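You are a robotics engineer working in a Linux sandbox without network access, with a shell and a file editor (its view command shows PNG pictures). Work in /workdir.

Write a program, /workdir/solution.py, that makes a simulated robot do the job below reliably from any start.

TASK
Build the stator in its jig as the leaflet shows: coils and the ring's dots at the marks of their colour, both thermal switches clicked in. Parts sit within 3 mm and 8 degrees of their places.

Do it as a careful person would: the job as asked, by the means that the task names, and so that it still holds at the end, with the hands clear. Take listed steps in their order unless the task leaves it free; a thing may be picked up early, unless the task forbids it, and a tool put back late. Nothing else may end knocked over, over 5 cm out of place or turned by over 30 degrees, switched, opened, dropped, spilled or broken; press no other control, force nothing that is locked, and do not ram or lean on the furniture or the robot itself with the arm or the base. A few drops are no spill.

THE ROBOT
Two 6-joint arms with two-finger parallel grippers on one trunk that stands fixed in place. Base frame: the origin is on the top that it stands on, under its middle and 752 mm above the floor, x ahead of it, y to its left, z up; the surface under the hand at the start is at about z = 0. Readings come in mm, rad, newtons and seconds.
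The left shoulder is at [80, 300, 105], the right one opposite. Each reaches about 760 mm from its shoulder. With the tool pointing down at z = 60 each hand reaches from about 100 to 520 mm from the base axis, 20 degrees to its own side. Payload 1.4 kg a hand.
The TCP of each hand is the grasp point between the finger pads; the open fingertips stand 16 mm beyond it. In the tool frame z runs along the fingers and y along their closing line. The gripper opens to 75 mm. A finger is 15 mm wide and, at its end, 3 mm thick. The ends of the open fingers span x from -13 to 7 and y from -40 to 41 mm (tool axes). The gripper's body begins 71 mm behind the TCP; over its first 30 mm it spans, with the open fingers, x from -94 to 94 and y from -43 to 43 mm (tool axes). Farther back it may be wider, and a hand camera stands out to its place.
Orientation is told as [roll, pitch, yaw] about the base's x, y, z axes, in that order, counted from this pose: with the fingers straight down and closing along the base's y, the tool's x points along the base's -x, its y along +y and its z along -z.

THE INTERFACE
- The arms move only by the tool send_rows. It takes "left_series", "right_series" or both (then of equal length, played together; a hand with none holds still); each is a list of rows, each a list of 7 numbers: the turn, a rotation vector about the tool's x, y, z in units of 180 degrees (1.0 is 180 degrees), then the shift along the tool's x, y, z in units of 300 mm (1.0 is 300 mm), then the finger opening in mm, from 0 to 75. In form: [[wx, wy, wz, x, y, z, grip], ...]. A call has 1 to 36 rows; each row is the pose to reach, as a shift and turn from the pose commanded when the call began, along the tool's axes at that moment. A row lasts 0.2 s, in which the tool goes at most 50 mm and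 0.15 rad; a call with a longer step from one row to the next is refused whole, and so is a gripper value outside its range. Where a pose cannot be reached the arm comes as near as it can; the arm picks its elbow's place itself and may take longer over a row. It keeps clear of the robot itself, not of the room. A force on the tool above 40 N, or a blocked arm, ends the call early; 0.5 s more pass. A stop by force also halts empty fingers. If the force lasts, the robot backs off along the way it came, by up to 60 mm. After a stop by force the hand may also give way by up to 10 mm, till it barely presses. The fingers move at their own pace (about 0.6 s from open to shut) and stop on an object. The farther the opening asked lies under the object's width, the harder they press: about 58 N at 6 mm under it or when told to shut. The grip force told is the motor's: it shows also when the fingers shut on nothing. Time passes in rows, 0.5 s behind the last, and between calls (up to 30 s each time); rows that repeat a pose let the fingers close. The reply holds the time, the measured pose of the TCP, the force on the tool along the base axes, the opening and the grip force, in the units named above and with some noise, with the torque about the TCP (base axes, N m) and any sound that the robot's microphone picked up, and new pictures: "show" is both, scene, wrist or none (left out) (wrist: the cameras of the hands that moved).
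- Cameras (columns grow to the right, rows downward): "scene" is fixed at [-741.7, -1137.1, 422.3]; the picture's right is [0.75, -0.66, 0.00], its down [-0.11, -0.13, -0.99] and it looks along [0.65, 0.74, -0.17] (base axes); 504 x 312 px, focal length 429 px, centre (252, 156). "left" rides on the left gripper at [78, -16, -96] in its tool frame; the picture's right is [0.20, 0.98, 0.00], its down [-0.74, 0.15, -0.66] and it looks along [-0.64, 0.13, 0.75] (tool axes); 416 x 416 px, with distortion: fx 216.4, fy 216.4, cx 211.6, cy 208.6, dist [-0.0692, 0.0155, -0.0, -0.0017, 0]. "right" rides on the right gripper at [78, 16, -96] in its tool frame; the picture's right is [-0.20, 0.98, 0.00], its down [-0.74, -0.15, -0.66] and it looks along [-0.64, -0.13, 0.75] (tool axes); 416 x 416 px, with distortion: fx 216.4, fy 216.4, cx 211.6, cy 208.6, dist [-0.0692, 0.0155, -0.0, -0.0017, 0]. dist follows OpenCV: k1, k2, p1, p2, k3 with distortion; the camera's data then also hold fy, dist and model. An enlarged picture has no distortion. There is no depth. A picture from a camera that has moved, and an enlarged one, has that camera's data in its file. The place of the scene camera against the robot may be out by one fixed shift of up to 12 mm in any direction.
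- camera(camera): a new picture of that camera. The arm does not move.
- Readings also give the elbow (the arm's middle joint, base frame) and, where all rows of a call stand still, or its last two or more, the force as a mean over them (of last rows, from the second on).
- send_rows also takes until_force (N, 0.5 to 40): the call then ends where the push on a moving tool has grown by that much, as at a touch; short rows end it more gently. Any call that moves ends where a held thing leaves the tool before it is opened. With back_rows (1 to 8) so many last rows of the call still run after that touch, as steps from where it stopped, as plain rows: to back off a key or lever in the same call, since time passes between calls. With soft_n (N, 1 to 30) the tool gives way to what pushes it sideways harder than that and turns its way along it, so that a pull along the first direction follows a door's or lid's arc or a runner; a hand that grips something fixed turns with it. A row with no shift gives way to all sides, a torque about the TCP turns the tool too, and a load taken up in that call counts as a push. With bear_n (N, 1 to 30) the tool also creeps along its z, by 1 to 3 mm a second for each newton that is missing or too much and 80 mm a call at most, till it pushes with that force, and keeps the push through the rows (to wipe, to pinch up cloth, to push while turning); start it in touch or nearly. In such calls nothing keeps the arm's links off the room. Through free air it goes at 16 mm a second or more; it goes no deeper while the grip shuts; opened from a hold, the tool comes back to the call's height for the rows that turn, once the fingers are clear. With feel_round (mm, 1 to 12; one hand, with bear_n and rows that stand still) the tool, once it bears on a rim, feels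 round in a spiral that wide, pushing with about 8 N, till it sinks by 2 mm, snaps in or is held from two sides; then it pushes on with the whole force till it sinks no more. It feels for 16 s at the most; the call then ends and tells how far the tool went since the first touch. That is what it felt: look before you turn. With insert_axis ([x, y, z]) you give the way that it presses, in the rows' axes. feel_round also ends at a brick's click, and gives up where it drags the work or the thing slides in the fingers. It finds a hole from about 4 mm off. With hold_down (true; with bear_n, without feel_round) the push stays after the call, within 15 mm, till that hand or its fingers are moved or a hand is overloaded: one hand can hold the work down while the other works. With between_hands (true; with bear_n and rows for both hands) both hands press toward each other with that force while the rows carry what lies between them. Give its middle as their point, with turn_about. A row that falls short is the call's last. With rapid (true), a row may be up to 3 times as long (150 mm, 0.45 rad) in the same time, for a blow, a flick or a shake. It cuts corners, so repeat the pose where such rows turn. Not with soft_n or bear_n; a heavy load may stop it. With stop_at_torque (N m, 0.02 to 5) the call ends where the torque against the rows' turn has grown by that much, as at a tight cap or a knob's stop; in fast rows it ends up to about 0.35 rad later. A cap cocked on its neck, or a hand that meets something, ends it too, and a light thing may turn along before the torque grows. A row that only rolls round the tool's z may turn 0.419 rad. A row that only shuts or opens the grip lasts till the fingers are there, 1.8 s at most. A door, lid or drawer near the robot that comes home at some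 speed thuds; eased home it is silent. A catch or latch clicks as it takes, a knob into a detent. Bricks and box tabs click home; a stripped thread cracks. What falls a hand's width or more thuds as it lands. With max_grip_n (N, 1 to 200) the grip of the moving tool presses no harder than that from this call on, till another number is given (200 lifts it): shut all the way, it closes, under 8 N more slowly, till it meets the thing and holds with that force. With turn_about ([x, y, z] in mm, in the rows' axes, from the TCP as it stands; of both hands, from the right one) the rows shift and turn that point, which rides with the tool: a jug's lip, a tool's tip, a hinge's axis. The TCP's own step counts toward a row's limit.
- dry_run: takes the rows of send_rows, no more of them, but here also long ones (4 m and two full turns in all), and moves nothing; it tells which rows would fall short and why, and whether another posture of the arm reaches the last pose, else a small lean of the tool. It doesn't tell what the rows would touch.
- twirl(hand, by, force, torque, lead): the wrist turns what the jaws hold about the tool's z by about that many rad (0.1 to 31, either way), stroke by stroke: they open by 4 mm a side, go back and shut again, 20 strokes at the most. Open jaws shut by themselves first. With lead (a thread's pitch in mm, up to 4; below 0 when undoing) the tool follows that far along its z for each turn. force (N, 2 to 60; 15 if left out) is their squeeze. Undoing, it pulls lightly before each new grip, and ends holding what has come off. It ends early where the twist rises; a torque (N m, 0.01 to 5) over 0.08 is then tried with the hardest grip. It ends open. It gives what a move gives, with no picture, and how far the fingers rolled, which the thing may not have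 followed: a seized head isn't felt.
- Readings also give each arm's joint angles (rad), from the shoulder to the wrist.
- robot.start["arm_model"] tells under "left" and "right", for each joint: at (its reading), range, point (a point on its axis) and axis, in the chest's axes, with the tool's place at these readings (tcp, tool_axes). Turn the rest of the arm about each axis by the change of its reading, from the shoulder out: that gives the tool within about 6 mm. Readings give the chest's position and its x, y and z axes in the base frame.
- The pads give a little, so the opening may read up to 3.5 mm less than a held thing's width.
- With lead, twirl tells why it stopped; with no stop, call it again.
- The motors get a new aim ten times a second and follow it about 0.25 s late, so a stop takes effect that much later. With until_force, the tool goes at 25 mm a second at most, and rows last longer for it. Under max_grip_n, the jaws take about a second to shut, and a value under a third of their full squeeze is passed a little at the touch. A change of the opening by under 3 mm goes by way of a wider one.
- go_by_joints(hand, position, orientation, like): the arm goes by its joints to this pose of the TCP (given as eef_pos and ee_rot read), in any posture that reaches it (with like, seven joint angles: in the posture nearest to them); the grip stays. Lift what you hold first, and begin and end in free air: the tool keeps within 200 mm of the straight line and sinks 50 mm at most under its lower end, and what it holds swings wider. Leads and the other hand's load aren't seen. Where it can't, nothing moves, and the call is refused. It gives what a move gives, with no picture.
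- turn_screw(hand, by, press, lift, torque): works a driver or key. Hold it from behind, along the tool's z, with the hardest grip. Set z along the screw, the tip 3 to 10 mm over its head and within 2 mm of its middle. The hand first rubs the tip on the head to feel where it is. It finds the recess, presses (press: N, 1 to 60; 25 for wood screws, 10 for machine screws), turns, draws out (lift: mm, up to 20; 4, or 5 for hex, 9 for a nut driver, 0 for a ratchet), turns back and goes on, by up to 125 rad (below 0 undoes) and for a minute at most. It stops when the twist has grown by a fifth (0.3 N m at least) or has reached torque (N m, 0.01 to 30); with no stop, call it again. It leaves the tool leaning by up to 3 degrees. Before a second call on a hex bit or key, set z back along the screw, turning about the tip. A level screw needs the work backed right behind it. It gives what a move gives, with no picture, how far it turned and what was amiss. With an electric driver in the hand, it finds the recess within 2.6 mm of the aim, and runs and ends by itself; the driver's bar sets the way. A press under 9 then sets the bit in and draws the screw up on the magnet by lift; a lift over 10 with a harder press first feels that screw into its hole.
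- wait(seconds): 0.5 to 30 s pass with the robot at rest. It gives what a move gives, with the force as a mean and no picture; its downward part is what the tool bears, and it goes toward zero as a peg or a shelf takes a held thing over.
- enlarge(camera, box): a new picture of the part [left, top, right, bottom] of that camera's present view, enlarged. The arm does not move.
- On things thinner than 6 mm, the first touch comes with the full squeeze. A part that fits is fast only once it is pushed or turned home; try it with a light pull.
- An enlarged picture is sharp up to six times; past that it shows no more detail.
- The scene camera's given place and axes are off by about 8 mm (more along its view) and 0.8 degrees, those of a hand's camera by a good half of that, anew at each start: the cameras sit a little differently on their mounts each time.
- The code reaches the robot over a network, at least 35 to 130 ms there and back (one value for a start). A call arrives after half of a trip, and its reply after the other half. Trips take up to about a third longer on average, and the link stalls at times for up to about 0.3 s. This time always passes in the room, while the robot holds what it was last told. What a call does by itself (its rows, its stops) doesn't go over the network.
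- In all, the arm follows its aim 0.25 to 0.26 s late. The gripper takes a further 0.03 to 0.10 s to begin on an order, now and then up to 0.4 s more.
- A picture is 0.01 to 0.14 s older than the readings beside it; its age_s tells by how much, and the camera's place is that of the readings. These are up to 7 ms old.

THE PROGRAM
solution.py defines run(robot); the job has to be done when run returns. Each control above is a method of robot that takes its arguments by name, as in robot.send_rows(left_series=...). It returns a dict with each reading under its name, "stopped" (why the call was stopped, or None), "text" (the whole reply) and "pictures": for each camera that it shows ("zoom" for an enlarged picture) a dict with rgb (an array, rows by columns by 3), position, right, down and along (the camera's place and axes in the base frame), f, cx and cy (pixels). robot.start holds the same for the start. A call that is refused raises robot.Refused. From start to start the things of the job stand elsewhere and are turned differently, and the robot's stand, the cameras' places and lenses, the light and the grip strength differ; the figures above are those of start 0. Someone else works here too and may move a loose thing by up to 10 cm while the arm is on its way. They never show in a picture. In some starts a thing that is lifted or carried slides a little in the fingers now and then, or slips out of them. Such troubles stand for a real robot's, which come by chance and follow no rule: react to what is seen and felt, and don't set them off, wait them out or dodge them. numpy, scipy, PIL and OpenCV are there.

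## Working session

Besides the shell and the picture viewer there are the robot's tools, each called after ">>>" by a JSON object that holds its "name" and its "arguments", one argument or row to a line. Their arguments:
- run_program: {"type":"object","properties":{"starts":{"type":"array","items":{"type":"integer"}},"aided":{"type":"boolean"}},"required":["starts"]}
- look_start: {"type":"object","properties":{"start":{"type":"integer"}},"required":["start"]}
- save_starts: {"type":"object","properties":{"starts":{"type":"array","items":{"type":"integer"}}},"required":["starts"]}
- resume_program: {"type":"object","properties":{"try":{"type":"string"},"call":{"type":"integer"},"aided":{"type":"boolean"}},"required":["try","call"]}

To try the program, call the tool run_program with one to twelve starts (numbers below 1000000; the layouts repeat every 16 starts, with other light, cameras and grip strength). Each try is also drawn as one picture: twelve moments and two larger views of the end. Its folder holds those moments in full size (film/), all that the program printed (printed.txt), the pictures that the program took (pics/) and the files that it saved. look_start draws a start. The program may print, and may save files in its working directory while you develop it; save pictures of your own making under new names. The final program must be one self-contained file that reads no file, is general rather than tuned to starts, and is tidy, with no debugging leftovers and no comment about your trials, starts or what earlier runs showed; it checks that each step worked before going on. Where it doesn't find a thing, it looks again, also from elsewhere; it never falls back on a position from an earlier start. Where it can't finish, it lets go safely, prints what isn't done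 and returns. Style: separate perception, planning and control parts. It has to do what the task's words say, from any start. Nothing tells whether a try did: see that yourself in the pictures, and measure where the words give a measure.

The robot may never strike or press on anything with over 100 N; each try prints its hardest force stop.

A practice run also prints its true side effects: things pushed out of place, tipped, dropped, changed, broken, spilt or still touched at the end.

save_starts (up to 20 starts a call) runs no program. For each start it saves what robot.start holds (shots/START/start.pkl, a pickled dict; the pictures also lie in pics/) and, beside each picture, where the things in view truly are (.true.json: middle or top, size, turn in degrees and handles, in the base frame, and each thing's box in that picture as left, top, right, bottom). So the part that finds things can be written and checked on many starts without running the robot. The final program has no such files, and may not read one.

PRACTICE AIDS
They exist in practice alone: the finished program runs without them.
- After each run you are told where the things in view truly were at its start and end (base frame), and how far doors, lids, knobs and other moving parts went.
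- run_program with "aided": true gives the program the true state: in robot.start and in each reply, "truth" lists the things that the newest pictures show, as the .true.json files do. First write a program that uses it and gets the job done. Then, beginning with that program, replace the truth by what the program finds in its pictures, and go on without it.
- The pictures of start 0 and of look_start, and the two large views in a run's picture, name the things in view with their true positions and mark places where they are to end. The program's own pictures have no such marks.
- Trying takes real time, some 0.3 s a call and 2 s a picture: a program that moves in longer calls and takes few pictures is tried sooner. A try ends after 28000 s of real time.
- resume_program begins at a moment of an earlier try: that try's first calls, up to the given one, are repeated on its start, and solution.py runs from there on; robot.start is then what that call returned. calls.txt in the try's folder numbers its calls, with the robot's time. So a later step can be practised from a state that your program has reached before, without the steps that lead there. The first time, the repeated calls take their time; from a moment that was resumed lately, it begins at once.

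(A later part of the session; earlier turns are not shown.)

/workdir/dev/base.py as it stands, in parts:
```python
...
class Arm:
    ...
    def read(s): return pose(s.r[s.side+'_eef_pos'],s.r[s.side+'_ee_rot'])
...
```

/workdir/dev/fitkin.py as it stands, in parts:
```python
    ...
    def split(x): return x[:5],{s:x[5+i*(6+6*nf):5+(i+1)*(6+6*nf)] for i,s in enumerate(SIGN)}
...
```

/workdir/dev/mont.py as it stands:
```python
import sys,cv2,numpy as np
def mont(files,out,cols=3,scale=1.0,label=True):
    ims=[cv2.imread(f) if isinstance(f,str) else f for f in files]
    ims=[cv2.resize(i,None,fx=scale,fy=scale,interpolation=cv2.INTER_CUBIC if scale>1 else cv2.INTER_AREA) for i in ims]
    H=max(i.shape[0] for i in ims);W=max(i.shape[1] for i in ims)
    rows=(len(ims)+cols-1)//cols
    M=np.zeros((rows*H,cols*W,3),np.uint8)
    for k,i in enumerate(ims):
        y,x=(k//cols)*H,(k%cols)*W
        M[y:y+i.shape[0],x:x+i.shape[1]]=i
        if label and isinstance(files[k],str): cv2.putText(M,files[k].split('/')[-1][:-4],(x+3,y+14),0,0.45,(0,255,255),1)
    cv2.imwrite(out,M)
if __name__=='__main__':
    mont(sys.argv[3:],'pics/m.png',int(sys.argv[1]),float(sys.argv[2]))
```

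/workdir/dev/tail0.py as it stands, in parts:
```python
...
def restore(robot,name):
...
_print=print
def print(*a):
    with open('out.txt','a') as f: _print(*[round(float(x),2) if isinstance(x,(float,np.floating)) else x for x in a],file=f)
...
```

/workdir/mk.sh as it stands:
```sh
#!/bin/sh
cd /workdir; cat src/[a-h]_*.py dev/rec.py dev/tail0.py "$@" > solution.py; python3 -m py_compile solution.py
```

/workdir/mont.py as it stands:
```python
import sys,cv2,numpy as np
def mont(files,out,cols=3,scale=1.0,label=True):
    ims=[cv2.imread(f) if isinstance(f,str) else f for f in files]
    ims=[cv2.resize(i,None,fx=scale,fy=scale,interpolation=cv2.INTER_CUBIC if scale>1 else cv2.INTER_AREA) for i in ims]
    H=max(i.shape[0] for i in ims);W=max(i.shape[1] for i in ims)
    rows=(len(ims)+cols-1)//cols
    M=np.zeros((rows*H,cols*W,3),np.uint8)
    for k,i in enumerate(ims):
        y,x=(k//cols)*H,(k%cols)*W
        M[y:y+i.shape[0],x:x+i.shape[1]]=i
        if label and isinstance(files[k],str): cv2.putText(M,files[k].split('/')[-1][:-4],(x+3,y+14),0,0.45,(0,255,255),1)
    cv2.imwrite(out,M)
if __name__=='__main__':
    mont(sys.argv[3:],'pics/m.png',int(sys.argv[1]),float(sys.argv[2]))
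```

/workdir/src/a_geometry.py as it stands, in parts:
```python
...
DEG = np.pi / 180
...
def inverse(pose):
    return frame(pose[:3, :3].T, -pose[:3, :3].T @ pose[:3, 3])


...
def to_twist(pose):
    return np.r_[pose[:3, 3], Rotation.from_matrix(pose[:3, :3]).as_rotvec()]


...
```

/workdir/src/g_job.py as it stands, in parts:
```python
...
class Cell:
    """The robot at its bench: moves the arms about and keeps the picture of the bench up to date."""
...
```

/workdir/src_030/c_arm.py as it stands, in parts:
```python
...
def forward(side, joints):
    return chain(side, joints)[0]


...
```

>>> {"name": "run_program", "arguments": {
  "starts": [2,3,4,6,7,8,9,14]
}}

```text
start 2: the program ran to its end; ended at 529 s after 301 calls; force stops 0; side effects: none; picture: runs/031_start2/film.png
truly, at the start (base frame, mm): stator yoke middle [359.0, 229.0, 14.0], turned -79.0 degrees; red coil middle [255.0, 208.0, 32.0], turned 8.0 degrees; slot wedge middle [400.0, -130.0, 33.0], turned 0.0 degrees; yellow coil middle [248.0, 318.0, 32.0], turned -178.0 degrees; slot wedge middle [400.0, -166.0, 33.0], turned 0.0 degrees; blue coil middle [201.0, 322.0, 32.0], turned -9.0 degrees; slot wedge middle [400.0, -202.0, 33.0], turned 0.0 degrees; red coil middle [394.0, 364.0, 32.0], turned 56.0 degrees; slot wedge middle [400.0, -238.0, 33.0], turned 0.0 degrees; yellow coil middle [200.0, 107.0, 32.0], turned 175.0 degrees; slot wedge middle [400.0, -274.0, 33.0], turned 0.0 degrees; blue coil middle [306.0, 401.0, 32.0], turned -104.0 degrees; slot wedge middle [400.0, -310.0, 33.0], turned 0.0 degrees; link ring middle [129.0, -25.0, 12.0], turned 10.0 degrees; thermal switch middle [482.0, -233.0, 12.0], turned -89.0 degrees; leaflet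 middle [578.0, 103.0, 133.0], turned -102.0 degrees
truly, at the end (base frame, mm): stator yoke middle [329.0, 40.0, 31.0], turned -150.0 degrees; red coil middle [202.0, 247.0, 13.0], turned -152.0 degrees; slot wedge middle [400.0, -130.0, 33.0], turned 0.0 degrees; yellow coil middle [248.0, 318.0, 32.0], turned -178.0 degrees; slot wedge middle [400.0, -166.0, 33.0], turned 0.0 degrees; blue coil middle [201.0, 322.0, 32.0], turned -9.0 degrees; slot wedge middle [400.0, -202.0, 33.0], turned 0.0 degrees; red coil middle [339.0, 369.0, 13.0], turned 103.0 degrees; slot wedge middle [400.0, -238.0, 33.0], turned 0.0 degrees; yellow coil middle [200.0, 107.0, 32.0], turned 175.0 degrees; slot wedge middle [400.0, -274.0, 33.0], turned 0.0 degrees; blue coil middle [306.0, 401.0, 32.0], turned -104.0 degrees; slot wedge middle [400.0, -310.0, 33.0], turned 0.0 degrees
126 red stopped in row 8 (left hand): the held thing left the tool; the commanded pose is now the  [('l', array([278., 166., 156.]))]
219 red it has left the fingers [('l', array([374., 372.,  97.]))]
300 END a red could not be found, reached or fitted [('l', array([469., 420., 154.]))]

start 3: the program ran to its end; ended at 3118 s after 1522 calls; force stops 0; side effects: ss coil is still touched; picture: runs/031_start3/film.png
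truly, at the start (base frame, mm): stator yoke middle [411.0, 163.0, 14.0], turned -95.0 degrees; red coil middle [299.0, 171.0, 32.0], turned -113.0 degrees; slot wedge middle [400.0, -180.0, 33.0], turned 0.0 degrees; yellow coil middle [279.0, 304.0, 32.0], turned -120.0 degrees; slot wedge middle [400.0, -216.0, 33.0], turned 0.0 degrees; blue coil middle [156.0, 277.0, 32.0], turned 70.0 degrees; slot wedge middle [400.0, -252.0, 33.0], turned 0.0 degrees; red coil middle [449.0, 271.0, 32.0], turned -143.0 degrees; slot wedge middle [400.0, -288.0, 33.0], turned 0.0 degrees; yellow coil middle [224.0, 144.0, 32.0], turned -157.0 degrees; slot wedge middle [400.0, -324.0, 33.0], turned 0.0 degrees; blue coil middle [352.0, 298.0, 32.0], turned 170.0 degrees; slot wedge middle [400.0, -360.0, 33.0], turned 0.0 degrees; link ring middle [198.0, -117.0, 12.0], turned -121.0 degrees; thermal switch middle [314.0, -165.0, 12.0], turned 7.0 degrees; thermal switch middle [279.0, -296.0, 12.0], turned -35.0 degrees
truly, at the end (base frame, mm): stator yoke middle [330.0, -10.0, 31.0], turned -150.0 degrees; red coil middle [69.0, 442.0, 116.0], turned -90.0 degrees; slot wedge middle [400.0, -180.0, 33.0], turned 0.0 degrees; yellow coil middle [279.0, 304.0, 32.0], turned -120.0 degrees; slot wedge middle [400.0, -216.0, 33.0], turned 0.0 degrees; blue coil middle [156.0, 277.0, 32.0], turned 70.0 degrees; slot wedge middle [400.0, -252.0, 33.0], turned 0.0 degrees; red coil middle [331.0, 22.0, 40.0], turned 90.0 degrees; yellow coil middle [224.0, 144.0, 32.0], turned -157.0 degrees; blue coil middle [352.0, 298.0, 32.0], turned 170.0 degrees; link ring middle [198.0, -117.0, 12.0], turned -121.0 degrees; thermal switch middle [279.0, -296.0, 12.0], turned -35.0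 degrees
136 red stopped in row 14 (left hand): the held thing left the tool; the commanded pose is now the [('l', array([394., 133., 146.]))]
159 red it has left the fingers [('l', array([322.,  22., 101.]))]
382 red it does not go in [('l', array([325.,  20., 135.]))]
607 red it does not go in [('l', array([323.,  20., 137.]))]
831 red it does not go in [('l', array([325.,  21., 133.]))]
1064 red it does not go in [('l', array([325.,  21., 134.]))]
1296 red it does not go in [('l', array([324.,  19., 135.]))]
1521 red it does not go in [('l', array([325.,  19., 135.]))]
1521 END a red could not be found, reached or fitted [('l', array([325.,  19., 135.]))]

start 4: the program ran to its end; ended at 627 s after 314 calls; force stops 0; side effects: none; picture: runs/031_start4/film.png
truly, at the start (base frame, mm): stator yoke middle [173.0, 117.0, 14.0], turned -125.0 degrees; red coil middle [102.0, -30.0, 32.0], turned 123.0 degrees; slot wedge middle [445.0, -92.0, 33.0], turned 45.0 degrees; yellow coil middle [162.0, 386.0, 32.0], turned 71.0 degrees; slot wedge middle [471.0, -117.0, 33.0], turned 45.0 degrees; blue coil middle [-101.0, 35.0, 32.0], turned -171.0 degrees; slot wedge middle [496.0, -143.0, 33.0], turned 45.0 degrees; red coil middle [22.0, 114.0, 32.0], turned -44.0 degrees; slot wedge middle [522.0, -168.0, 33.0], turned 45.0 degrees; yellow coil middle [67.0, -99.0, 32.0], turned -92.0 degrees; slot wedge middle [547.0, -194.0, 33.0], turned 45.0 degrees; blue coil middle [-25.0, 269.0, 32.0], turned 154.0 degrees; slot wedge middle [573.0, -219.0, 33.0], turned 45.0 degrees; link ring middle [353.0, -207.0, 12.0], turned -8.0 degrees; thermal switch middle [462.0, -214.0, 12.0], turned -7.0 degrees; thermal switch middle [413.0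, -294.0, 12.0], turned -149.0 degrees
truly, at the end (base frame, mm): stator yoke middle [276.0, -21.0, 31.0], turned 75.0 degrees; red coil middle [254.0, 2.0, 40.0], turned 135.0 degrees; slot wedge middle [445.0, -92.0, 33.0], turned 45.0 degrees; yellow coil middle [308.0, -12.0, 40.0], turned 15.0 degrees; slot wedge middle [471.0, -117.0, 33.0], turned 45.0 degrees; blue coil middle [-101.0, 35.0, 32.0], turned -171.0 degrees; slot wedge middle [496.0, -143.0, 33.0], turned 45.0 degrees; red coil middle [299.0, -44.0, 40.0], turned -45.0 degrees; slot wedge middle [522.0, -168.0, 33.0], turned 45.0 degrees; yellow coil middle [66.0, -99.0, 32.0], turned -92.0 degrees; slot wedge middle [547.0, -194.0, 33.0], turned 45.0 degrees; blue coil middle [-25.0, 269.0, 32.0], turned 154.0 degrees; slot wedge middle [573.0, -219.0, 33.0], turned 45.0 degrees; link ring middle [353.0, -207.0, 12.0], turned -8.0 degrees; thermal switch middle [462.0, -214.0, 12.0], turned -7.0 degrees; thermal switch middle [413.0, -294.0, 12.0], turned -149.0 degrees
235 yellow no grip [('r', array([ 62., -98.,  75.]))]
247 yellow no grip [('r', array([ 60., -98., 105.]))]
259 yellow no grip [('r', array([  61., -100.,  103.]))]
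271 yellow no grip [('r', array([  60., -100.,  101.]))]
283 yellow no grip [('r', array([  60., -102.,  106.]))]
286 yellow it is not where it was [('r', array([ 57., -97., 247.]))]
301 yellow no grip [('r', array([  61., -105.,   91.]))]
313 yellow no grip [('r', array([  63., -105.,   89.]))]
313 END a yellow could not be found, reached or fitted [('r', array([  63., -105.,   89.]))]

start 6: the program ran to its end; ended at 1496 s after 638 calls; force stops 0; side effects: none; picture: runs/031_start6/film.png
truly, at the start (base frame, mm): stator yoke middle [397.0, 98.0, 14.0], turned 77.0 degrees; red coil middle [171.0, -34.0, 32.0], turned -41.0 degrees; slot wedge middle [400.0, -230.0, 33.0], turned 0.0 degrees; yellow coil middle [300.0, 385.0, 32.0], turned 108.0 degrees; slot wedge middle [400.0, -266.0, 33.0], turned 0.0 degrees; blue coil middle [228.0, 248.0, 32.0], turned 2.0 degrees; slot wedge middle [400.0, -302.0, 33.0], turned 0.0 degrees; red coil middle [230.0, 98.0, 32.0], turned -60.0 degrees; slot wedge middle [400.0, -338.0, 33.0], turned 0.0 degrees; yellow coil middle [293.0, 189.0, 32.0], turned 20.0 degrees; slot wedge middle [400.0, -374.0, 33.0], turned 0.0 degrees; blue coil middle [293.0, 315.0, 32.0], turned 157.0 degrees; slot wedge middle [400.0, -410.0, 33.0], turned 0.0 degrees; link ring middle [291.0, -186.0, 12.0], turned -136.0 degrees; thermal switch middle [349.0, -400.0, 12.0], turned -164.0 degrees; leaflet middle [624.0, -126.0, 133.0], turned -98.0 degrees
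truly, at the end (base frame, mm): stator yoke middle [330.0, -59.0, 31.0], turned 30.0 degrees; red coil middle [330.0, -27.0, 40.0], turned 90.0 degrees; yellow coil middle [303.0, -44.0, 40.0], turned 150.0 degrees; slot wedge middle [344.0, -33.0, 37.0], turned 60.0 degrees; blue coil middle [302.0, -76.0, 40.0], turned -150.0 degrees; red coil middle [330.0, -92.0, 40.0], turned -90.0 degrees; slot wedge middle [314.0, -31.0, 37.0], turned 121.0 degrees; yellow coil middle [358.0, -75.0, 40.0], turned -30.0 degrees; blue coil middle [358.0, -43.0, 40.0], turned 29.0 degrees; slot wedge middle [298.0, -60.0, 37.0], turned 0.0 degrees; link ring middle [330.0, -60.0, 72.0], turned -91.0 degrees; thermal switch middle [128.0, -246.0, 4.0], turned -68.0 degrees; thermal switch middle [302.0, -59.0, 88.0], turned -90.0 degrees
551 switch no grip [('r', array([ 130., -234.,   86.]))]
563 switch no grip [('r', array([ 134., -229.,   68.]))]
575 switch no grip [('r', array([ 136., -228.,   59.]))]
587 switch no grip [('r', array([ 132., -228.,   45.]))]
599 switch no grip [('r', array([ 134., -228.,   42.]))]
611 switch no grip [('r', array([ 133., -228.,   39.]))]
624 switch out of reach [('r', array([ 139., -225.,   57.]))]
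637 switch it is not where it was [('r', array([338.,  71.,  55.]))]
637 END a switch could not be found, reached or fitted [('r', array([338.,  71.,  55.]))]

start 7: the program ran to its end; ended at 1334 s after 570 calls; force stops 0; side effects: none; picture: runs/031_start7/film.png
truly, at the start (base frame, mm): stator yoke middle [304.0, 209.0, 14.0], turned 6.0 degrees; red coil middle [187.0, 79.0, 32.0], turned -44.0 degrees; slot wedge middle [400.0, -130.0, 33.0], turned 0.0 degrees; yellow coil middle [415.0, 297.0, 32.0], turned 92.0 degrees; slot wedge middle [400.0, -166.0, 33.0], turned 0.0 degrees; blue coil middle [230.0, 352.0, 32.0], turned -30.0 degrees; slot wedge middle [400.0, -202.0, 33.0], turned 0.0 degrees; red coil middle [407.0, 402.0, 32.0], turned -24.0 degrees; slot wedge middle [400.0, -238.0, 33.0], turned 0.0 degrees; yellow coil middle [296.0, 343.0, 32.0], turned 137.0 degrees; slot wedge middle [400.0, -274.0, 33.0], turned 0.0 degrees; blue coil middle [151.0, 512.0, 32.0], turned -3.0 degrees; slot wedge middle [400.0, -310.0, 33.0], turned 0.0 degrees; link ring middle [272.0, -113.0, 12.0], turned 83.0 degrees; wire spool middle [700.0, -420.0, 50.0], turned -82.0 degrees; wire spool middle [720.0, 420.0, 50.0], turned -125.0 degrees
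truly, at the end (base frame, mm): stator yoke middle [330.0, 40.0, 31.0], turned -30.0 degrees; red coil middle [331.0, 73.0, 40.0], turned 90.0 degrees; slot wedge middle [314.0, 68.0, 37.0], turned 120.0 degrees; yellow coil middle [358.0, 23.0, 40.0], turned -30.0 degrees; slot wedge middle [361.0, 40.0, 37.0], turned 0.0 degrees; blue coil middle [302.0, 24.0, 40.0], turned -150.0 degrees; slot wedge middle [346.0, 67.0, 37.0], turned 60.0 degrees; red coil middle [330.0, 8.0, 40.0], turned -90.0 degrees; yellow coil middle [302.0, 56.0, 40.0], turned 150.0 degrees; blue coil middle [358.0, 57.0, 40.0], turned 29.0 degrees; link ring middle [330.0, 41.0, 72.0], turned 89.0 degrees; thermal switch middle [358.0, 41.0, 88.0], turned 89.0 degrees
108 yoke stopped in row 8 (left hand): the held thing left the tool; the commanded pose is now the  [('l', array([276., 235.,  67.]))]

start 8: the program ran to its end; ended at 1258 s after 544 calls; force stops 0; side effects: none; picture: runs/031_start8/film.png
truly, at the start (base frame, mm): stator yoke middle [410.0, 110.0, 14.0], turned 170.0 degrees; red coil middle [206.0, 61.0, 32.0], turned 36.0 degrees; slot wedge middle [400.0, -230.0, 33.0], turned 0.0 degrees; yellow coil middle [357.0, 308.0, 32.0], turned 134.0 degrees; slot wedge middle [400.0, -266.0, 33.0], turned 0.0 degrees; blue coil middle [280.0, 258.0, 32.0], turned 103.0 degrees; slot wedge middle [400.0, -302.0, 33.0], turned 0.0 degrees; red coil middle [457.0, 259.0, 32.0], turned -47.0 degrees; slot wedge middle [400.0, -338.0, 33.0], turned 0.0 degrees; yellow coil middle [196.0, 122.0, 32.0], turned 130.0 degrees; slot wedge middle [400.0, -374.0, 33.0], turned 0.0 degrees; blue coil middle [378.0, 409.0, 32.0], turned 164.0 degrees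; slot wedge middle [400.0, -410.0, 33.0], turned 0.0 degrees; thermal switch middle [315.0, -253.0, 12.0], turned -142.0 degrees; thermal switch middle [211.0, -316.0, 12.0], turned -41.0 degrees; leaflet middle [624.0, -96.0, 133.0], turned -98.0 degrees
truly, at the end (base frame, mm): stator yoke middle [330.0, -59.0, 31.0], turned 150.0 degrees; red coil middle [330.0, -27.0, 40.0], turned 90.0 degrees; slot wedge middle [362.0, -59.0, 37.0], turned 0.0 degrees; yellow coil middle [302.0, -43.0, 40.0], turned 149.0 degrees; blue coil middle [302.0, -76.0, 40.0], turned -150.0 degrees; red coil middle [330.0, -92.0, 40.0], turned -89.0 degrees; slot wedge middle [345.0, -32.0, 37.0], turned 60.0 degrees; yellow coil middle [358.0, -75.0, 40.0], turned -30.0 degrees; blue coil middle [358.0, -43.0, 40.0], turned 30.0 degrees; link ring middle [330.0, -59.0, 72.0], turned -91.0 degrees; thermal switch middle [302.0, -58.0, 88.0], turned -90.0 degrees; thermal switch middle [358.0, -59.0, 88.0], turned 90.0 degrees

start 9: the program ran to its end; ended at 1334 s after 571 calls; force stops 0; side effects: none; picture: runs/031_start9/film.png
truly, at the start (base frame, mm): stator yoke middle [388.0, 147.0, 14.0], turned 74.0 degrees; red coil middle [187.0, -7.0, 32.0], turned 101.0 degrees; slot wedge middle [400.0, -230.0, 33.0], turned 0.0 degrees; yellow coil middle [470.0, 337.0, 32.0], turned 160.0 degrees; slot wedge middle [400.0, -266.0, 33.0], turned 0.0 degrees; blue coil middle [267.0, 129.0, 32.0], turned -10.0 degrees; slot wedge middle [400.0, -302.0, 33.0], turned 0.0 degrees; red coil middle [301.0, 266.0, 32.0], turned 99.0 degrees; slot wedge middle [400.0, -338.0, 33.0], turned 0.0 degrees; yellow coil middle [188.0, 174.0, 32.0],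 turned 172.0 degrees; slot wedge middle [400.0, -374.0, 33.0], turned 0.0 degrees; blue coil middle [304.0, 326.0, 32.0], turned 118.0 degrees; slot wedge middle [400.0, -410.0, 33.0], turned 0.0 degrees; link ring middle [179.0, -270.0, 12.0], turned 17.0 degrees; thermal switch middle [292.0, -428.0, 12.0], turned 34.0 degrees; thermal switch middle [257.0, -486.0, 12.0], turned 142.0 degrees
truly, at the end (base frame, mm): stator yoke middle [330.0, -60.0, 31.0], turned 30.0 degrees; red coil middle [330.0, -92.0, 40.0], turned -89.0 degrees; slot wedge middle [361.0, -61.0, 37.0], turned 0.0 degrees; yellow coil middle [358.0, -76.0, 40.0], turned -30.0 degrees; slot wedge middle [315.0, -32.0, 37.0], turned 120.0 degrees; blue coil middle [303.0, -76.0, 40.0], turned -151.0 degrees; slot wedge middle [347.0, -88.0, 37.0], turned -61.0 degrees; red coil middle [330.0, -28.0, 40.0], turned 89.0 degrees; slot wedge middle [345.0, -33.0, 37.0], turned 60.0 degrees; yellow coil middle [302.0, -43.0, 40.0], turned 150.0 degrees; slot wedge middle [314.0, -88.0, 37.0], turned 60.0 degrees; blue coil middle [358.0, -43.0, 40.0], turned 30.0 degrees; slot wedge middle [299.0, -59.0, 37.0], turned 0.0 degrees; link ring middle [179.0, -270.0, 12.0], turned 17.0 degrees; thermal switch middle [292.0, -428.0, 12.0], turned 34.0 degrees; thermal switch middle [257.0, -486.0, 12.0], turned 142.0 degrees
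486 ring no grip [('r', array([ 174., -242.,   48.]))]
498 ring no grip [('r', array([ 174., -242.,   47.]))]
510 ring no grip [('r', array([ 175., -241.,   45.]))]
522 ring no grip [('r', array([ 174., -243.,   46.]))]
534 ring no grip [('r', array([ 172., -244.,   47.]))]
546 ring no grip [('r', array([ 173., -244.,   45.]))]
558 ring no grip [('r', array([ 173., -245.,   48.]))]
570 ring no grip [('r', array([ 173., -245.,   48.]))]
570 END a ring could not be found, reached or fitted [('r', array([ 173., -245.,   48.]))]

start 14: the program ran to its end; ended at 37 s after 29 calls; force stops 0; side effects: none; picture: runs/031_start14/film.png
truly, at the start (base frame, mm): stator yoke middle [341.0, -19.0, 14.0], turned -39.0 degrees; red coil middle [306.0, -192.0, 32.0], turned 160.0 degrees; slot wedge middle [587.0, -233.0, 33.0], turned 45.0 degrees; slot wedge middle [612.0, -259.0, 33.0], turned 45.0 degrees; blue coil middle [148.0, -121.0, 32.0], turned -46.0 degrees; slot wedge middle [638.0, -284.0, 33.0], turned 45.0 degrees; red coil middle [313.0, 148.0, 32.0], turned 155.0 degrees; slot wedge middle [663.0, -310.0, 33.0], turned 45.0 degrees; yellow coil middle [271.0, -132.0, 32.0], turned 117.0 degrees; slot wedge middle [689.0, -335.0, 33.0], turned 45.0 degrees; blue coil middle [58.0, -137.0, 32.0], turned 22.0 degrees; slot wedge middle [714.0, -361.0, 33.0], turned 45.0 degrees; link ring middle [425.0, -351.0, 12.0], turned -83.0 degrees; thermal switch middle [475.0, -440.0, 12.0], turned -148.0 degrees; thermal switch middle [389.0, -488.0, 12.0], turned 26.0 degrees; wire spool middle [424.0, 382.0, 50.0], turned -80.0 degrees
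truly, at the end (base frame, mm): stator yoke middle [341.0, -19.0, 14.0], turned -39.0 degrees; red coil middle [306.0, -192.0, 32.0], turned 160.0 degrees; slot wedge middle [587.0, -233.0, 33.0], turned 45.0 degrees; yellow coil middle [189.0, 120.0, 32.0], turned -3.0 degrees; slot wedge middle [612.0, -259.0, 33.0], turned 45.0 degrees; blue coil middle [148.0, -121.0, 32.0], turned -46.0 degrees; slot wedge middle [638.0, -284.0, 33.0], turned 45.0 degrees; red coil middle [313.0, 148.0, 32.0], turned 155.0 degrees; slot wedge middle [663.0, -310.0, 33.0], turned 45.0 degrees; yellow coil middle [271.0, -132.0, 32.0], turned 117.0 degrees; slot wedge middle [689.0, -335.0, 33.0], turned 45.0 degrees; blue coil middle [58.0, -137.0, 32.0], turned 22.0 degrees; slot wedge middle [714.0, -361.0, 33.0], turned 45.0 degrees; link ring middle [425.0, -351.0, 12.0], turned -83.0 degrees; thermal switch middle [475.0, -440.0, 12.0], turned -148.0 degrees; thermal switch middle [389.0, -488.0, 12.0], turned 26.0 degrees
28 END stopped in row 8 (left hand): the arm was blocked (forearm on something outside); the comm [('l', array([152., 488., 161.]))]
CRASH 29 Failure('stopped in row 3 (left hand): the arm was blocked (forearm on something outside); the commanded pose is now the measured one')
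```

```bash
cd /workdir; grep -h "TEXT" runs/031_*/out.txt | sed 's/TEXT [0-9]* //' | cut -c1-230 | sort | uniq -c | sort -rn | head -20; echo; for s in 2 3; do echo "--- $s"; awk '/^== red/{n++} n>=1' runs/031_start$s/out.txt | grep -v "world\|guide" | cut -c1-130 | head -36; done
```

```text
      5 ['heard: snap'] ['heard']
      2 ['stopped in row 8 (left hand): the held thing left the tool; the commanded pose is now the measured one'] ['stopped in row 8 (left hand)']
      1 ['the left forearm leant on something, up to 39 N', 'hardest press of base, trunk or arm so far: 39 N', 'stops so far: 2', 'stopped in row 3 (left hand): the arm was blocked (forearm on something outside); the commanded pose is no
      1 ['the left forearm leant on something, up to 21 N', 'stops so far: 1', 'stopped in row 8 (left hand): the arm was blocked (forearm on something outside); the commanded pose is now the measured one'] ['the left forearm leant on som
      1 ['stopped in row 14 (left hand): the held thing left the tool; the commanded pose is now the measured one'] ['stopped in row 14 (left hand)']

--- 2
== red left 0.95 True [239.42 209.48  -0.58] 116
 inspect 0.78 [-0.23  0.9   1.4   0.25  0.17  0.6 ]
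 inspect 0.83 [-0.31  0.14  0.31  0.03 -0.21  0.1 ]
 inspect 0.84 [ 0.67  0.3  -0.48  0.04 -0.08  0.04]
 at grip [ 0.12  1.18  0.72 -0.23 -0.19 -0.07]
 hold 0.86 [ 1.08 -0.08  0.3  -0.77 -0.78  0.01] width 11.3
TEXT 126 ['stopped in row 8 (left hand): the held thing left the tool; the commanded pose is now the measured one'] ['stopped in r
red: stopped in row 8 (left hand): the held thing left the tool; the commanded pose is now the measured one
red [181.75 262.64  42.  ] [186.7  246.85   0.67] 34 0.18
red [189.58 238.79  42.  ] [181.72 258.66  -4.99] -93 0.23
red [188.75 235.48  42.  ] [189.72 242.02  -1.5 ] -92 0.14
red [193.65 244.2   42.  ] [195.98 247.76   4.49] 29 0.22
red [185.95 211.9   42.  ] [190.25 230.73  -3.59] 41 0.11
red [207.08 206.05  42.  ] [192.03 238.21  -8.2 ] 49 0.08
red [175.12 225.51  42.  ] [183.99 230.31  -4.69] 35 0.04
red [180.86 194.08  42.  ] [182.84 256.6   -8.12] -65 0.12
red [186.43 245.88  42.  ] [192.04 244.05  -6.47] 28 0.27
red [178.69 269.76  42.  ] [191.6  244.91  -4.78] 29 0.31
red [192.04 244.05  42.  ] [183.61 244.11   3.99] 31 0.16
red [191.6  244.91  42.  ] [184.56 244.63   1.52] 34 0.14
red [174.48 263.82  42.  ] [183.64 246.01  -4.18] 58 0.13
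red [182.26 240.51  42.  ] [186.17 241.75  -1.11] 25 0.17
red [175.71 190.64  42.  ] [206.13 238.81   0.76] 160 0.17
== red left 1.0 True [379.04 364.02  -0.12] 208
 inspect 0.81 [-0.6   0.85  1.48  0.15 -0.34  0.43]
 inspect 0.82 [-0.23  0.16  0.27  0.23 -0.17 -0.04]
 inspect 0.84 [ 0.09  0.55  0.11  0.27 -0.17  0.19]
 at grip [ 2.45 -5.48  2.22 -0.43 -0.21  0.58]
 inspect 0.84 [-0.06  0.59 -0.3   0.06  0.    0.13]
 at grip [ 0.66 -1.92  1.15 -0.29 -0.    0.67]
red: it has left the fingers
red [305.39 361.47  42.  ] [332.06 373.39  -5.19] -76 0.2
red [326.05 373.56  42.  ] [329.8  368.14   5.14] 104 0.23
red [312.24 355.73  42.  ] [338.87 366.06  -3.39] 94 0.15
red [304.74 371.69  42.  ] [311.19 375.72   3.45] 41 0.18
red [326.16 381.19  42.  ] [307.12 376.81   8.36] 38 0.19
--- 3
== red left 1.17 True [444.12 275.11  -0.15] 126
 inspect 0.77 [ 0.55 -0.07  1.05  0.21  0.11  0.73]
 inspect 0.79 [-0.23  0.74  0.1  -0.1   0.08  0.21]
 inspect 0.81 [-0.02 -0.9   0.24  0.11 -0.08 -0.28]
 at grip [ 0.84  0.86  1.16 -0.18  0.29  0.  ]
 hold 0.77 [ 0.69 -0.    0.75 -0.82  0.59  0.12] width 11.4
TEXT 136 ['stopped in row 14 (left hand): the held thing left the tool; the commanded pose is now the measured one'] ['stopped in 
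red: stopped in row 14 (left hand): the held thing left the tool; the commanded pose is now the measured one
red [401.62 200.95  42.  ] [419.8  204.92   0.64] -176 0.81
== red left 1.14 True [419.8  204.92   0.64] 139
 inspect 0.81 [ 1.6   2.09 -0.16 -0.03  0.39  0.73]
 inspect 0.78 [ 0.15 -0.51 -0.14  0.03 -0.23 -0.21]
 inspect 0.8 [-0.55 -0.61 -0.03  0.08 -0.1  -0.5 ]
 at grip [ 1.43 -3.42 -0.12  0.43  0.03  1.37]
 inspect 0.81 [ 0.28  0.25  0.28 -0.01  0.06  0.13]
 at grip [ 1.03 -1.   -0.64  0.47  0.31  0.85]
 hold 0.81 [-0.58  0.08  0.68  0.31  2.86 -0.35] width 11.3
  offset True [ 1.17 -1.   61.42] [ 0.38 -0.12  0.46] [-1.5, 0.8, -2.2]
 hold 0.67 [-0.71  0.06  0.87  0.33  3.05 -0.12] width 11.3
  offset True [-0.12 -3.44 29.8 ] [-1.76  0.04  0.76] [-1.7, 1.7, -2.6]
  offset True [-1.52 -1.12 30.48] [-1.77  0.15  0.49] [0.5, -0.5, -2.1]
red: it has left the fingers
== red left 0.99 True [292.54 177.05  -0.77] 226
 inspect 0.75 [ 0.73 -0.42  0.47 -0.23  0.07  0.29]
 inspect 0.74 [ 0.33  0.75  0.19 -0.02 -0.02  0.08]
 inspect 0.74 [-0.01 -0.05 -0.2   0.07  0.   -0.08]
 at grip [ 1.11  1.28  0.52 -0.26 -0.02  0.38]
 hold 0.81 [ 1.5  -0.01 -0.24 -0.85  0.15  0.04] width 11.2
  offset True [ 0.59 -1.04 62.49] [-1.2   1.72  0.4 ] [2.0, -1.7, 0.1]
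 hold 0.64 [ 1.13  0.   -0.02 -0.75  0.52  0.15] width 11.2
  offset True [ 0.85 -1.36 61.74] [-4.17  1.61  0.33] [-0.5, -0.2, 10.9]
  offset False [ 1.02 -1.74 60.81] [-4.55  1.64  0.29] [0.3, -1.3, 17.8]
  offset True [ 1.05 -1.81 61.56] [-4.62  1.81  0.28] [0.3, -1.3, 17.8]
  offset False [ 1.66 -2.29 63.19] [-4.67  1.83  0.65] [-0.5, 1.2, 3.0]
  offset False [ 1.29 -2.13 63.24] [-4.56  1.94  0.64] [0.1, 0.6, 4.3]
  offset False [ 0.35 -1.07 63.1 ] [-4.45  2.    0.52] [-0.6, 1.2, 4.5]
```

```bash
cd /workdir && for s in 4 6 9; do echo "--- $s"; grep -B12 -m1 "no grip" runs/031_start$s/out.txt | cut -c1-130;  grep "^jig" runs/031_start$s/out.txt; done; echo; grep -B8 -A14 -m1 "stopped" runs/031_start7/out.txt | cut -c1-130; cat runs/031_start14/out.txt | head -3 | cut -c1-200
```

```text
--- 4
   world 1.0 [ 0.24 -0.21  0.43  0.01  0.04  0.01]
 seated 0.8 [ 0.11  0.22 -0.23 -0.02  0.29 -0.18]
# 222 done yellow 59 395
== yellow right 3.9 True [ 64.69 -96.87  -0.63] 222
 inspect 0.79 [-0.7  -1.13  1.04 -0.8   0.18  0.4 ]
 inspect 0.74 [ 0.45  0.31  0.19 -0.11 -0.07 -0.2 ]
 inspect 0.76 [-0.24 -0.05 -0.01  0.01 -0.01 -0.02]
 at grip [ 5.96 -0.55  9.09 -0.07 -0.06  0.34]
 inspect 0.73 [ 0.23  0.    0.05 -0.03  0.01 -0.03]
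 at grip [ 5.81 -0.88  9.07 -0.13 -0.01  0.37]
 inspect 0.76 [-0.52 -0.02 -0.02  0.04  0.    0.07]
 at grip [ 5.9  -0.38  9.1  -0.17 -0.04  0.29]
yellow: no grip
jig [272.84 -23.9    8.  ] 135.09 ['r', 'r', 'l', 'l', 'l', 'l', 'l', 'l', 'l', 'l', 'r', 'r', 'r', 'r', 'r', 'r', 'r', 'r', 'r', 'r'] [346.17 212.13   0.  ]
--- 6
   world 0.97 [ 0.48  0.82 -0.09  0.05 -0.01  0.18]
 seated 0.84 [-0.6  -0.4   0.26 -0.42  0.07  0.19]
# 539 done switch 85 1034
== switch right 1.45 True [ 129.33 -235.61    0.06] 539
 inspect 0.81 [ 0.03  1.31 -1.25  0.64  1.86 -0.12]
 inspect 0.87 [-0.31 -0.61 -0.36  0.21  0.72 -0.16]
 inspect 0.89 [-0.21 -0.17 -0.19 -0.02  0.34  0.18]
 at grip [ 9.97  1.05 58.04 -0.74 -0.79  1.39]
 inspect 0.93 [ 0.04  0.12 -0.12  0.02  0.14 -0.05]
 at grip [ 9.92  1.01 58.21 -0.9  -0.8   1.47]
 inspect 0.91 [ 0.14 -0.07  0.    0.1  -0.   -0.07]
 at grip [ 9.99  0.91 58.1  -0.87 -0.9   1.52]
switch: no grip
jig [333.63 -58.93   8.  ] 90.25 ['r', 'l', 'l', 'l', 'l', 'l', 'l', 'l', 'l', 'l', 'l', 'r', 'r', 'r', 'r', 'r', 'r', 'r', 'r', 'r', 'r'] [545.29 -71.79   0.  ]
--- 9
   world 1.0 [ 1.48  0.72  0.09 -0.1   0.04  0.23]
 seated 1.0 [ 0.33  0.4  -0.37 -0.06 -0.11  0.39]
# 474 done wedge 78 855
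== ring right 0.71 True [ 179.97 -271.91    0.21] 474
 inspect 0.78 [ 0.64  0.6  -0.33  0.03 -0.17  0.32]
 inspect 0.78 [-0.15 -0.53  0.07  0.    0.01 -0.1 ]
 inspect 0.78 [-0.04  0.45  0.11 -0.11 -0.08  0.43]
 at grip [ 2.05 -0.9  16.7   0.01  0.09 -0.16]
 inspect 0.79 [-0.01 -0.02 -0.02  0.01  0.   -0.1 ]
 at grip [ 2.02 -0.98 16.71  0.04  0.08 -0.11]
 inspect 0.79 [ 0.01  0.11 -0.01 -0.01 -0.02  0.06]
 at grip [ 1.9  -0.97 16.63  0.05  0.06 -0.13]
ring: no grip
jig [332.17 -62.14   8.  ] 89.75 ['r', 'r', 'l', 'l', 'l', 'l', 'l', 'l', 'l', 'l', 'l', 'l', 'r', 'r', 'r', 'r', 'r', 'r', 'r', 'r', 'r', 'r'] [517.19 -95.86   0.  ]

red [409.35 402.27  42.  ] [403.74 402.73   0.95] -24 0.84
yoke [307.46 210.52  15.  ] [303.23 208.14  -0.08] 6 0.74
# 100 survey [] 31 150
== yoke left 0.49 True [303.23 208.14  -0.08] 100
 inspect 0.79 [ 0.35 -0.75  0.35 -0.02  0.   -0.07]
 inspect 0.78 [-0.26  0.24 -0.2  -0.04  0.03  0.05]
 inspect 0.81 [ 0.06  0.61  0.2  -0.    0.03  0.09]
 at grip [-0.63  0.32 -0.13 -0.01 -0.02 -0.34]
TEXT 108 ['stopped in row 8 (left hand): the held thing left the tool; the commanded pose is now the measured one'] ['stopped in r
yoke: stopped in row 8 (left hand): the held thing left the tool; the commanded pose is now the measured one
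yoke [305.56 211.41  15.  ] [300.36 208.47   0.06] 5 0.72
== yoke left 0.49 True [300.36 208.47   0.06] 111
 inspect 0.79 [ 1.05  0.37  0.27  0.03 -0.04  0.32]
 inspect 0.79 [-0.59 -0.63  0.02 -0.04  0.02 -0.13]
 inspect 0.81 [-0.23 -0.4  -0.21  0.06 -0.01 -0.16]
 at grip [-0.38  0.46 -0.01  0.11 -0.21  0.05]
 hold 0.94 [ 0.09  0.06  0.32  0.06 -0.26  0.04] width 11.1
   world 1.0 [-0.58  1.38  0.78  0.18 -0.    0.03]
  offset True [-0.86 -0.23 53.16] [-0.29  0.42  0.12] [-1.5, 0.7, -6.7]
 hold 0.95 [ 0.14  0.08  0.15 -0.08 -0.23  0.02] width 11.1
   world 1.0 [-0.03  0.27  0.64  0.22 -0.04  0.28]
  offset True [ 0.06 -1.65 16.91] [-0.49  0.17  0.09] [0.9, 0.0, -6.5]
  offset False [-0.32  1.75 10.58] [ 0.7   0.19 -0.01] [-1.6, 0.4, -5.1]
TEXT 28 ['the left forearm leant on something, up to 21 N', 'stops so far: 1', 'stopped in row 8 (left hand): the arm was blocked (forearm on something outside); the commanded pose is now the measured
TEXT 29 ['the left forearm leant on something, up to 39 N', 'hardest press of base, trunk or arm so far: 39 N', 'stops so far: 2', 'stopped in row 3 (left hand): the arm was blocked (forearm on someth
Traceback (most recent call last):
```

```bash
cd /workdir
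python3 - <<'E'
exec(open('/workdir/dev/sl.py').read())
for f in ('031_start9/state486.pkl','031_start4/state235.pkl','031_start6/state551.pkl'):
    c=restore(None,'/workdir/runs/'+f);a=c.arms['right'];print([l for l in a.reply['text'].split('\n') if l.startswith('right') or not l.startswith(('left','chest'))],a.command/DEG,a.joints/DEG)
E
python3 dev/mont.py 2 1.2 runs/031_start14/film/$(ls runs/031_start14/film | tail -1) runs/031_start14/film/$(ls runs/031_start14/film | tail -3 | head -1) shots/4/pics/000_scene.png shots/0/pics/000_scene.png; ls runs/031_start14/film
```

```text
['t: 1152.9', 'right_eef_pos: [169.4, -241.1, 48.4]', 'right_ee_rot: [0.016, 0.007, 0.228]', 'right_contact_force: [-0.1, -0.3, 0.0]', 'right_mean force: [-0.09, -0.42, 0.47]', 'right_wrist_torque: [-0.04, 0.02, -0.04]', 'right_width: 27.0', 'right_finger_force: 0.0', 'right_joint angles: [0.408, -0.374, 0.0, 2.435, 1.084, 1.553, 0.18]', 'right_elbow: [-9.9, -329.5, 351.6]', "right joints allow a turn about the tool's z of: [1.745, 0.0]"] [ 22.8  -19.3  146.93  52.61  89.11   9.66] [ 23.36 -21.4  139.5   62.13  89.03  10.3 ]
['t: 476.4', 'right_eef_pos: [63.3, -93.2, 80.3]', 'right_ee_rot: [0.017, -0.531, 1.518]', 'right_contact_force: [0.5, -0.7, 0.5]', 'right_mean force: [0.03, -0.04, 0.68]', 'right_wrist_torque: [0.02, 0.01, 0.03]', 'right_width: 23.8', 'right_finger_force: 0.0', 'right_joint angles: [1.546, -0.6, 0.0, 2.463, 0.747, 1.567, 0.024]', 'right_elbow: [56.2, -429.9, 324.0]', "right joints allow a turn about the tool's z of: [2.269, 0.0]"] [ 87.87 -34.09 146.21  37.62  89.63   1.1 ] [ 88.69 -34.32 141.11  42.78  89.89   1.47]
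['t: 1304.5', 'right_eef_pos: [131.2, -239.0, 88.0]', 'right_ee_rot: [0.005, -0.127, 1.709]', 'right_contact_force: [0.0, 0.4, 1.0]', 'right_mean force: [-0.27, 0.15, 0.98]', 'right_wrist_torque: [-0.03, 0.02, 0.0]', 'right_width: 19.8', 'right_finger_force: 0.1', 'right_joint angles: [0.881, -0.695, 0.0, 2.409, 1.344, 1.475, -0.822]', 'right_elbow: [-35.6, -414.2, 309.2]', "right joints allow a turn about the tool's z of: [0.175, 0.0]"] [ 50.22 -31.71 165.49  41.49  83.17 -46.37] [ 50.46 -39.78 138.    77.05  84.45 -47.24]
00_0s.png
01_6s.png
02_6s.png
03_12s.png
04_18s.png
05_18s.png
06_24s.png
07_24s.png
08_31s.png
09_36s.png
10_36s.png
11_37s.png
```

View /workdir/pics/m.png

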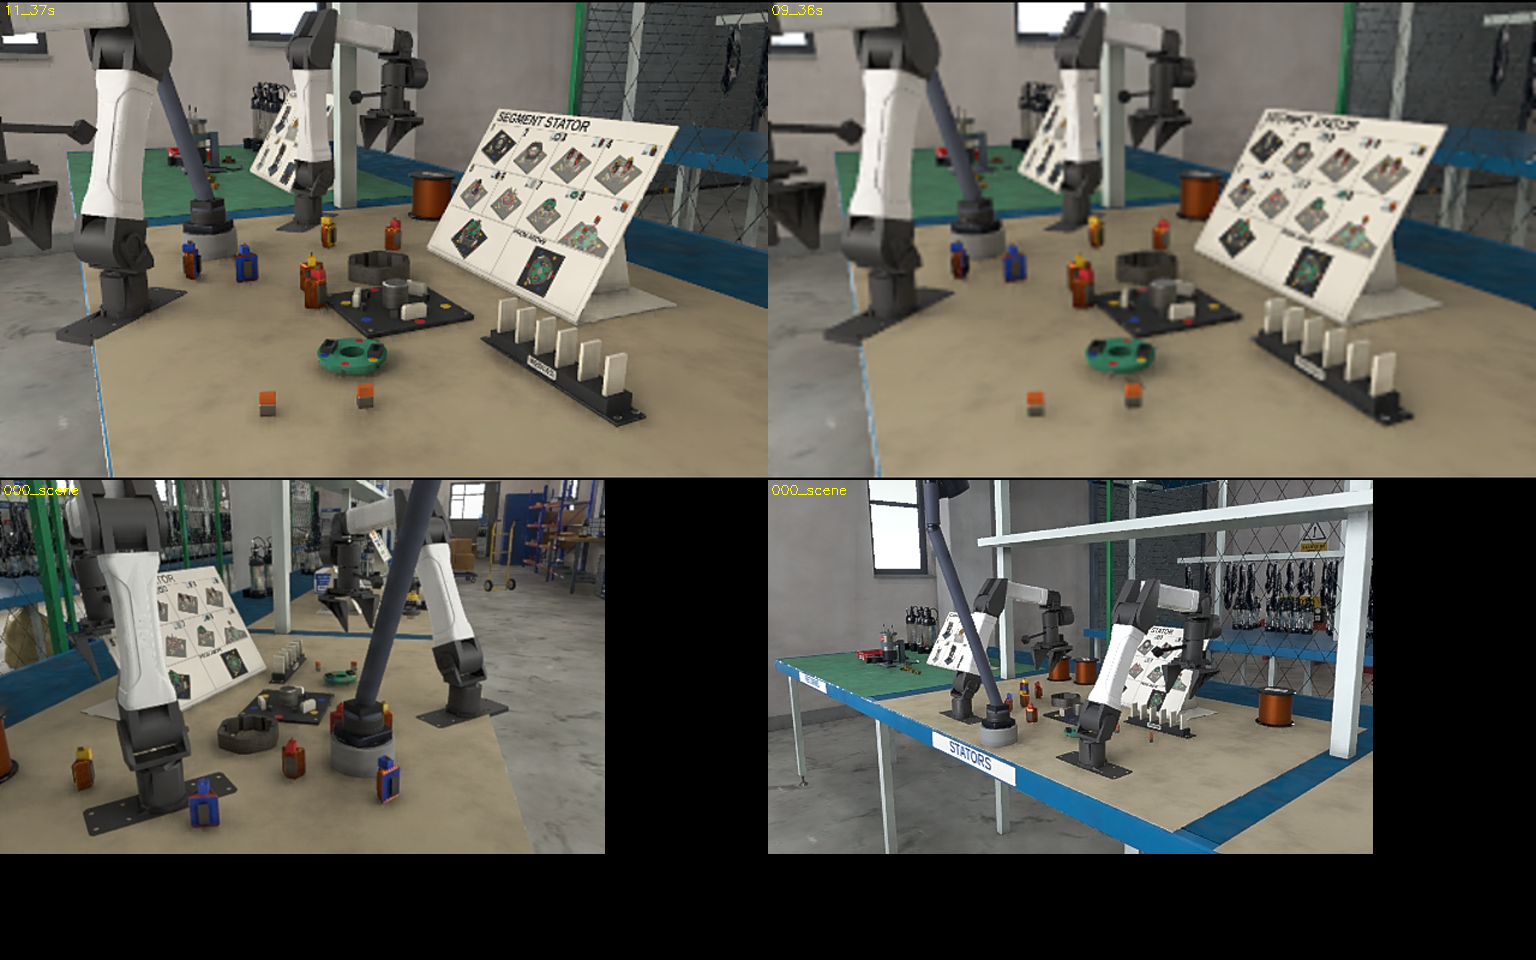

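```bash
cd /workdir && cat > dev/x9.py <<'E'
def rows_to(arm,path):
    o=inverse(forward(arm.side,arm.command));return [[*(t[3:]/np.pi).tolist(),*(t[:3]/300).tolist(),75] for t in (to_twist(o@forward(arm.side,q)) for q in path)]
def run(robot):
    cell=Cell(robot);arm=cell.arms['right'];q0=arm.command
    for q in ([22.8,-19.3,146.9,52.6,89.1,9.7],[87.9,-34.1,146.2,37.6,89.6,1.1],[50.2,-31.7,165.5,41.5,83.2,-46.4]):
        for n in (1,12):
            t=time.time();r=robot.dry_run(right_series=rows_to(arm,np.linspace(q0,np.array(q)*DEG,n+1)[1:]))
            _print(round(time.time()-t,2),list(r),r['text'][:700])
E
./mk.sh dev/x9.py
```

```text
(no output)
```

>>> {"name": "run_program", "arguments": {
  "starts": [0]
}}

```text
start 0: the program ran to its end; ended at 3 s after 8 calls; force stops 0; side effects: none; picture: runs/032_start0/film.png
truly, at the start (base frame, mm): stator yoke middle [411.0, 198.0, 14.0], turned -94.0 degrees; red coil middle [177.0, 90.0, 32.0], turned 35.0 degrees; slot wedge middle [400.0, -130.0, 33.0], turned 0.0 degrees; yellow coil middle [402.0, 425.0, 32.0], turned 76.0 degrees; slot wedge middle [400.0, -166.0, 33.0], turned 0.0 degrees; blue coil middle [204.0, 248.0, 32.0], turned 138.0 degrees; slot wedge middle [400.0, -202.0, 33.0], turned 0.0 degrees; red coil middle [397.0, 333.0, 32.0], turned -31.0 degrees; slot wedge middle [400.0, -238.0, 33.0], turned 0.0 degrees; yellow coil middle [280.0, 263.0, 32.0], turned -1.0 degrees; slot wedge middle [400.0, -274.0, 33.0], turned 0.0 degrees; blue coil middle [330.0, 326.0, 32.0], turned 78.0 degrees; slot wedge middle [400.0, -310.0, 33.0], turned 0.0 degrees; link ring middle [188.0, -112.0, 12.0], turned -120.0 degrees; thermal switch middle [293.0,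 -284.0, 12.0], turned 45.0 degrees; wire spool middle [700.0, -420.0, 50.0], turned -82.0 degrees
truly, at the end (base frame, mm): stator yoke middle [411.0, 198.0, 14.0], turned -94.0 degrees; red coil middle [177.0, 90.0, 32.0], turned 35.0 degrees; slot wedge middle [400.0, -130.0, 33.0], turned 0.0 degrees; yellow coil middle [402.0, 425.0, 32.0], turned 76.0 degrees; slot wedge middle [400.0, -166.0, 33.0], turned 0.0 degrees; blue coil middle [204.0, 248.0, 32.0], turned 138.0 degrees; slot wedge middle [400.0, -202.0, 33.0], turned 0.0 degrees; red coil middle [397.0, 333.0, 32.0], turned -31.0 degrees; slot wedge middle [400.0, -238.0, 33.0], turned 0.0 degrees; yellow coil middle [280.0, 263.0, 32.0], turned -1.0 degrees; slot wedge middle [400.0, -274.0, 33.0], turned 0.0 degrees; blue coil middle [330.0, 326.0, 32.0], turned 78.0 degrees; slot wedge middle [400.0, -310.0, 33.0], turned 0.0 degrees; link ring middle [188.0, -112.0, 12.0], turned -120.0 degrees; thermal switch middle [293.0, -284.0, 12.0], turned 45.0 degrees; wire spool middle [700.0, -420.0, 50.0], turned -82.0 degrees
0.13 ['stopped', 'text', 'right hand would fall short', 'pictures'] right hand would fall short: row 1 (row 1: the arm would meet the robot's body; short by 45.0 mm and 0.035 rad; no clear posture reaches the last pose from here; it does with the tool turned by [-0.262, -0.052, 0.0] rad about the base axes)
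0.15 ['stopped', 'text', 'right hand would fall short', 'pictures'] right hand would fall short: row 12 (row 12: the arm would meet the robot's body; short by 26.0 mm and 0.017 rad; no clear posture reaches the last pose from here; it does with the tool turned by [-0.262, -0.052, 0.0] rad about the base axes)
0.19 ['stopped', 'text', 'right hand would fall short', 'pictures'] right hand would fall short: row 1 (row 1: the arm would meet the robot's body; short by 136.0 mm and 0.559 rad; no clear posture reaches the last pose from here; it does with the tool turned by [-0.017, -0.227, -0.14] rad about the base axes)
0.15 ['stopped', 'text', 'right hand would fall short', 'pictures'] right hand would fall short: row 12 (row 12: the arm would meet the robot's body; short by 17.0 mm and 0.07 rad; no clear posture reaches the last pose from here; it does with the tool turned by [-0.017, -0.227, -0.14] rad about the base axes)
0.15 ['stopped', 'text', 'right hand would fall short', 'pictures'] right hand would fall short: row 1 (row 1: the arm would meet the robot's body; short by 46.0 mm and 0.244 rad; no clear posture reaches the last pose from here)
0.17 ['stopped', 'text', 'right hand would fall short', 'pictures'] right hand would fall short: row 11, 12 (row 11: the arm would meet the robot's body; short by 32.0 mm and 0.14 rad; no clear posture reaches the last pose from here)
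```

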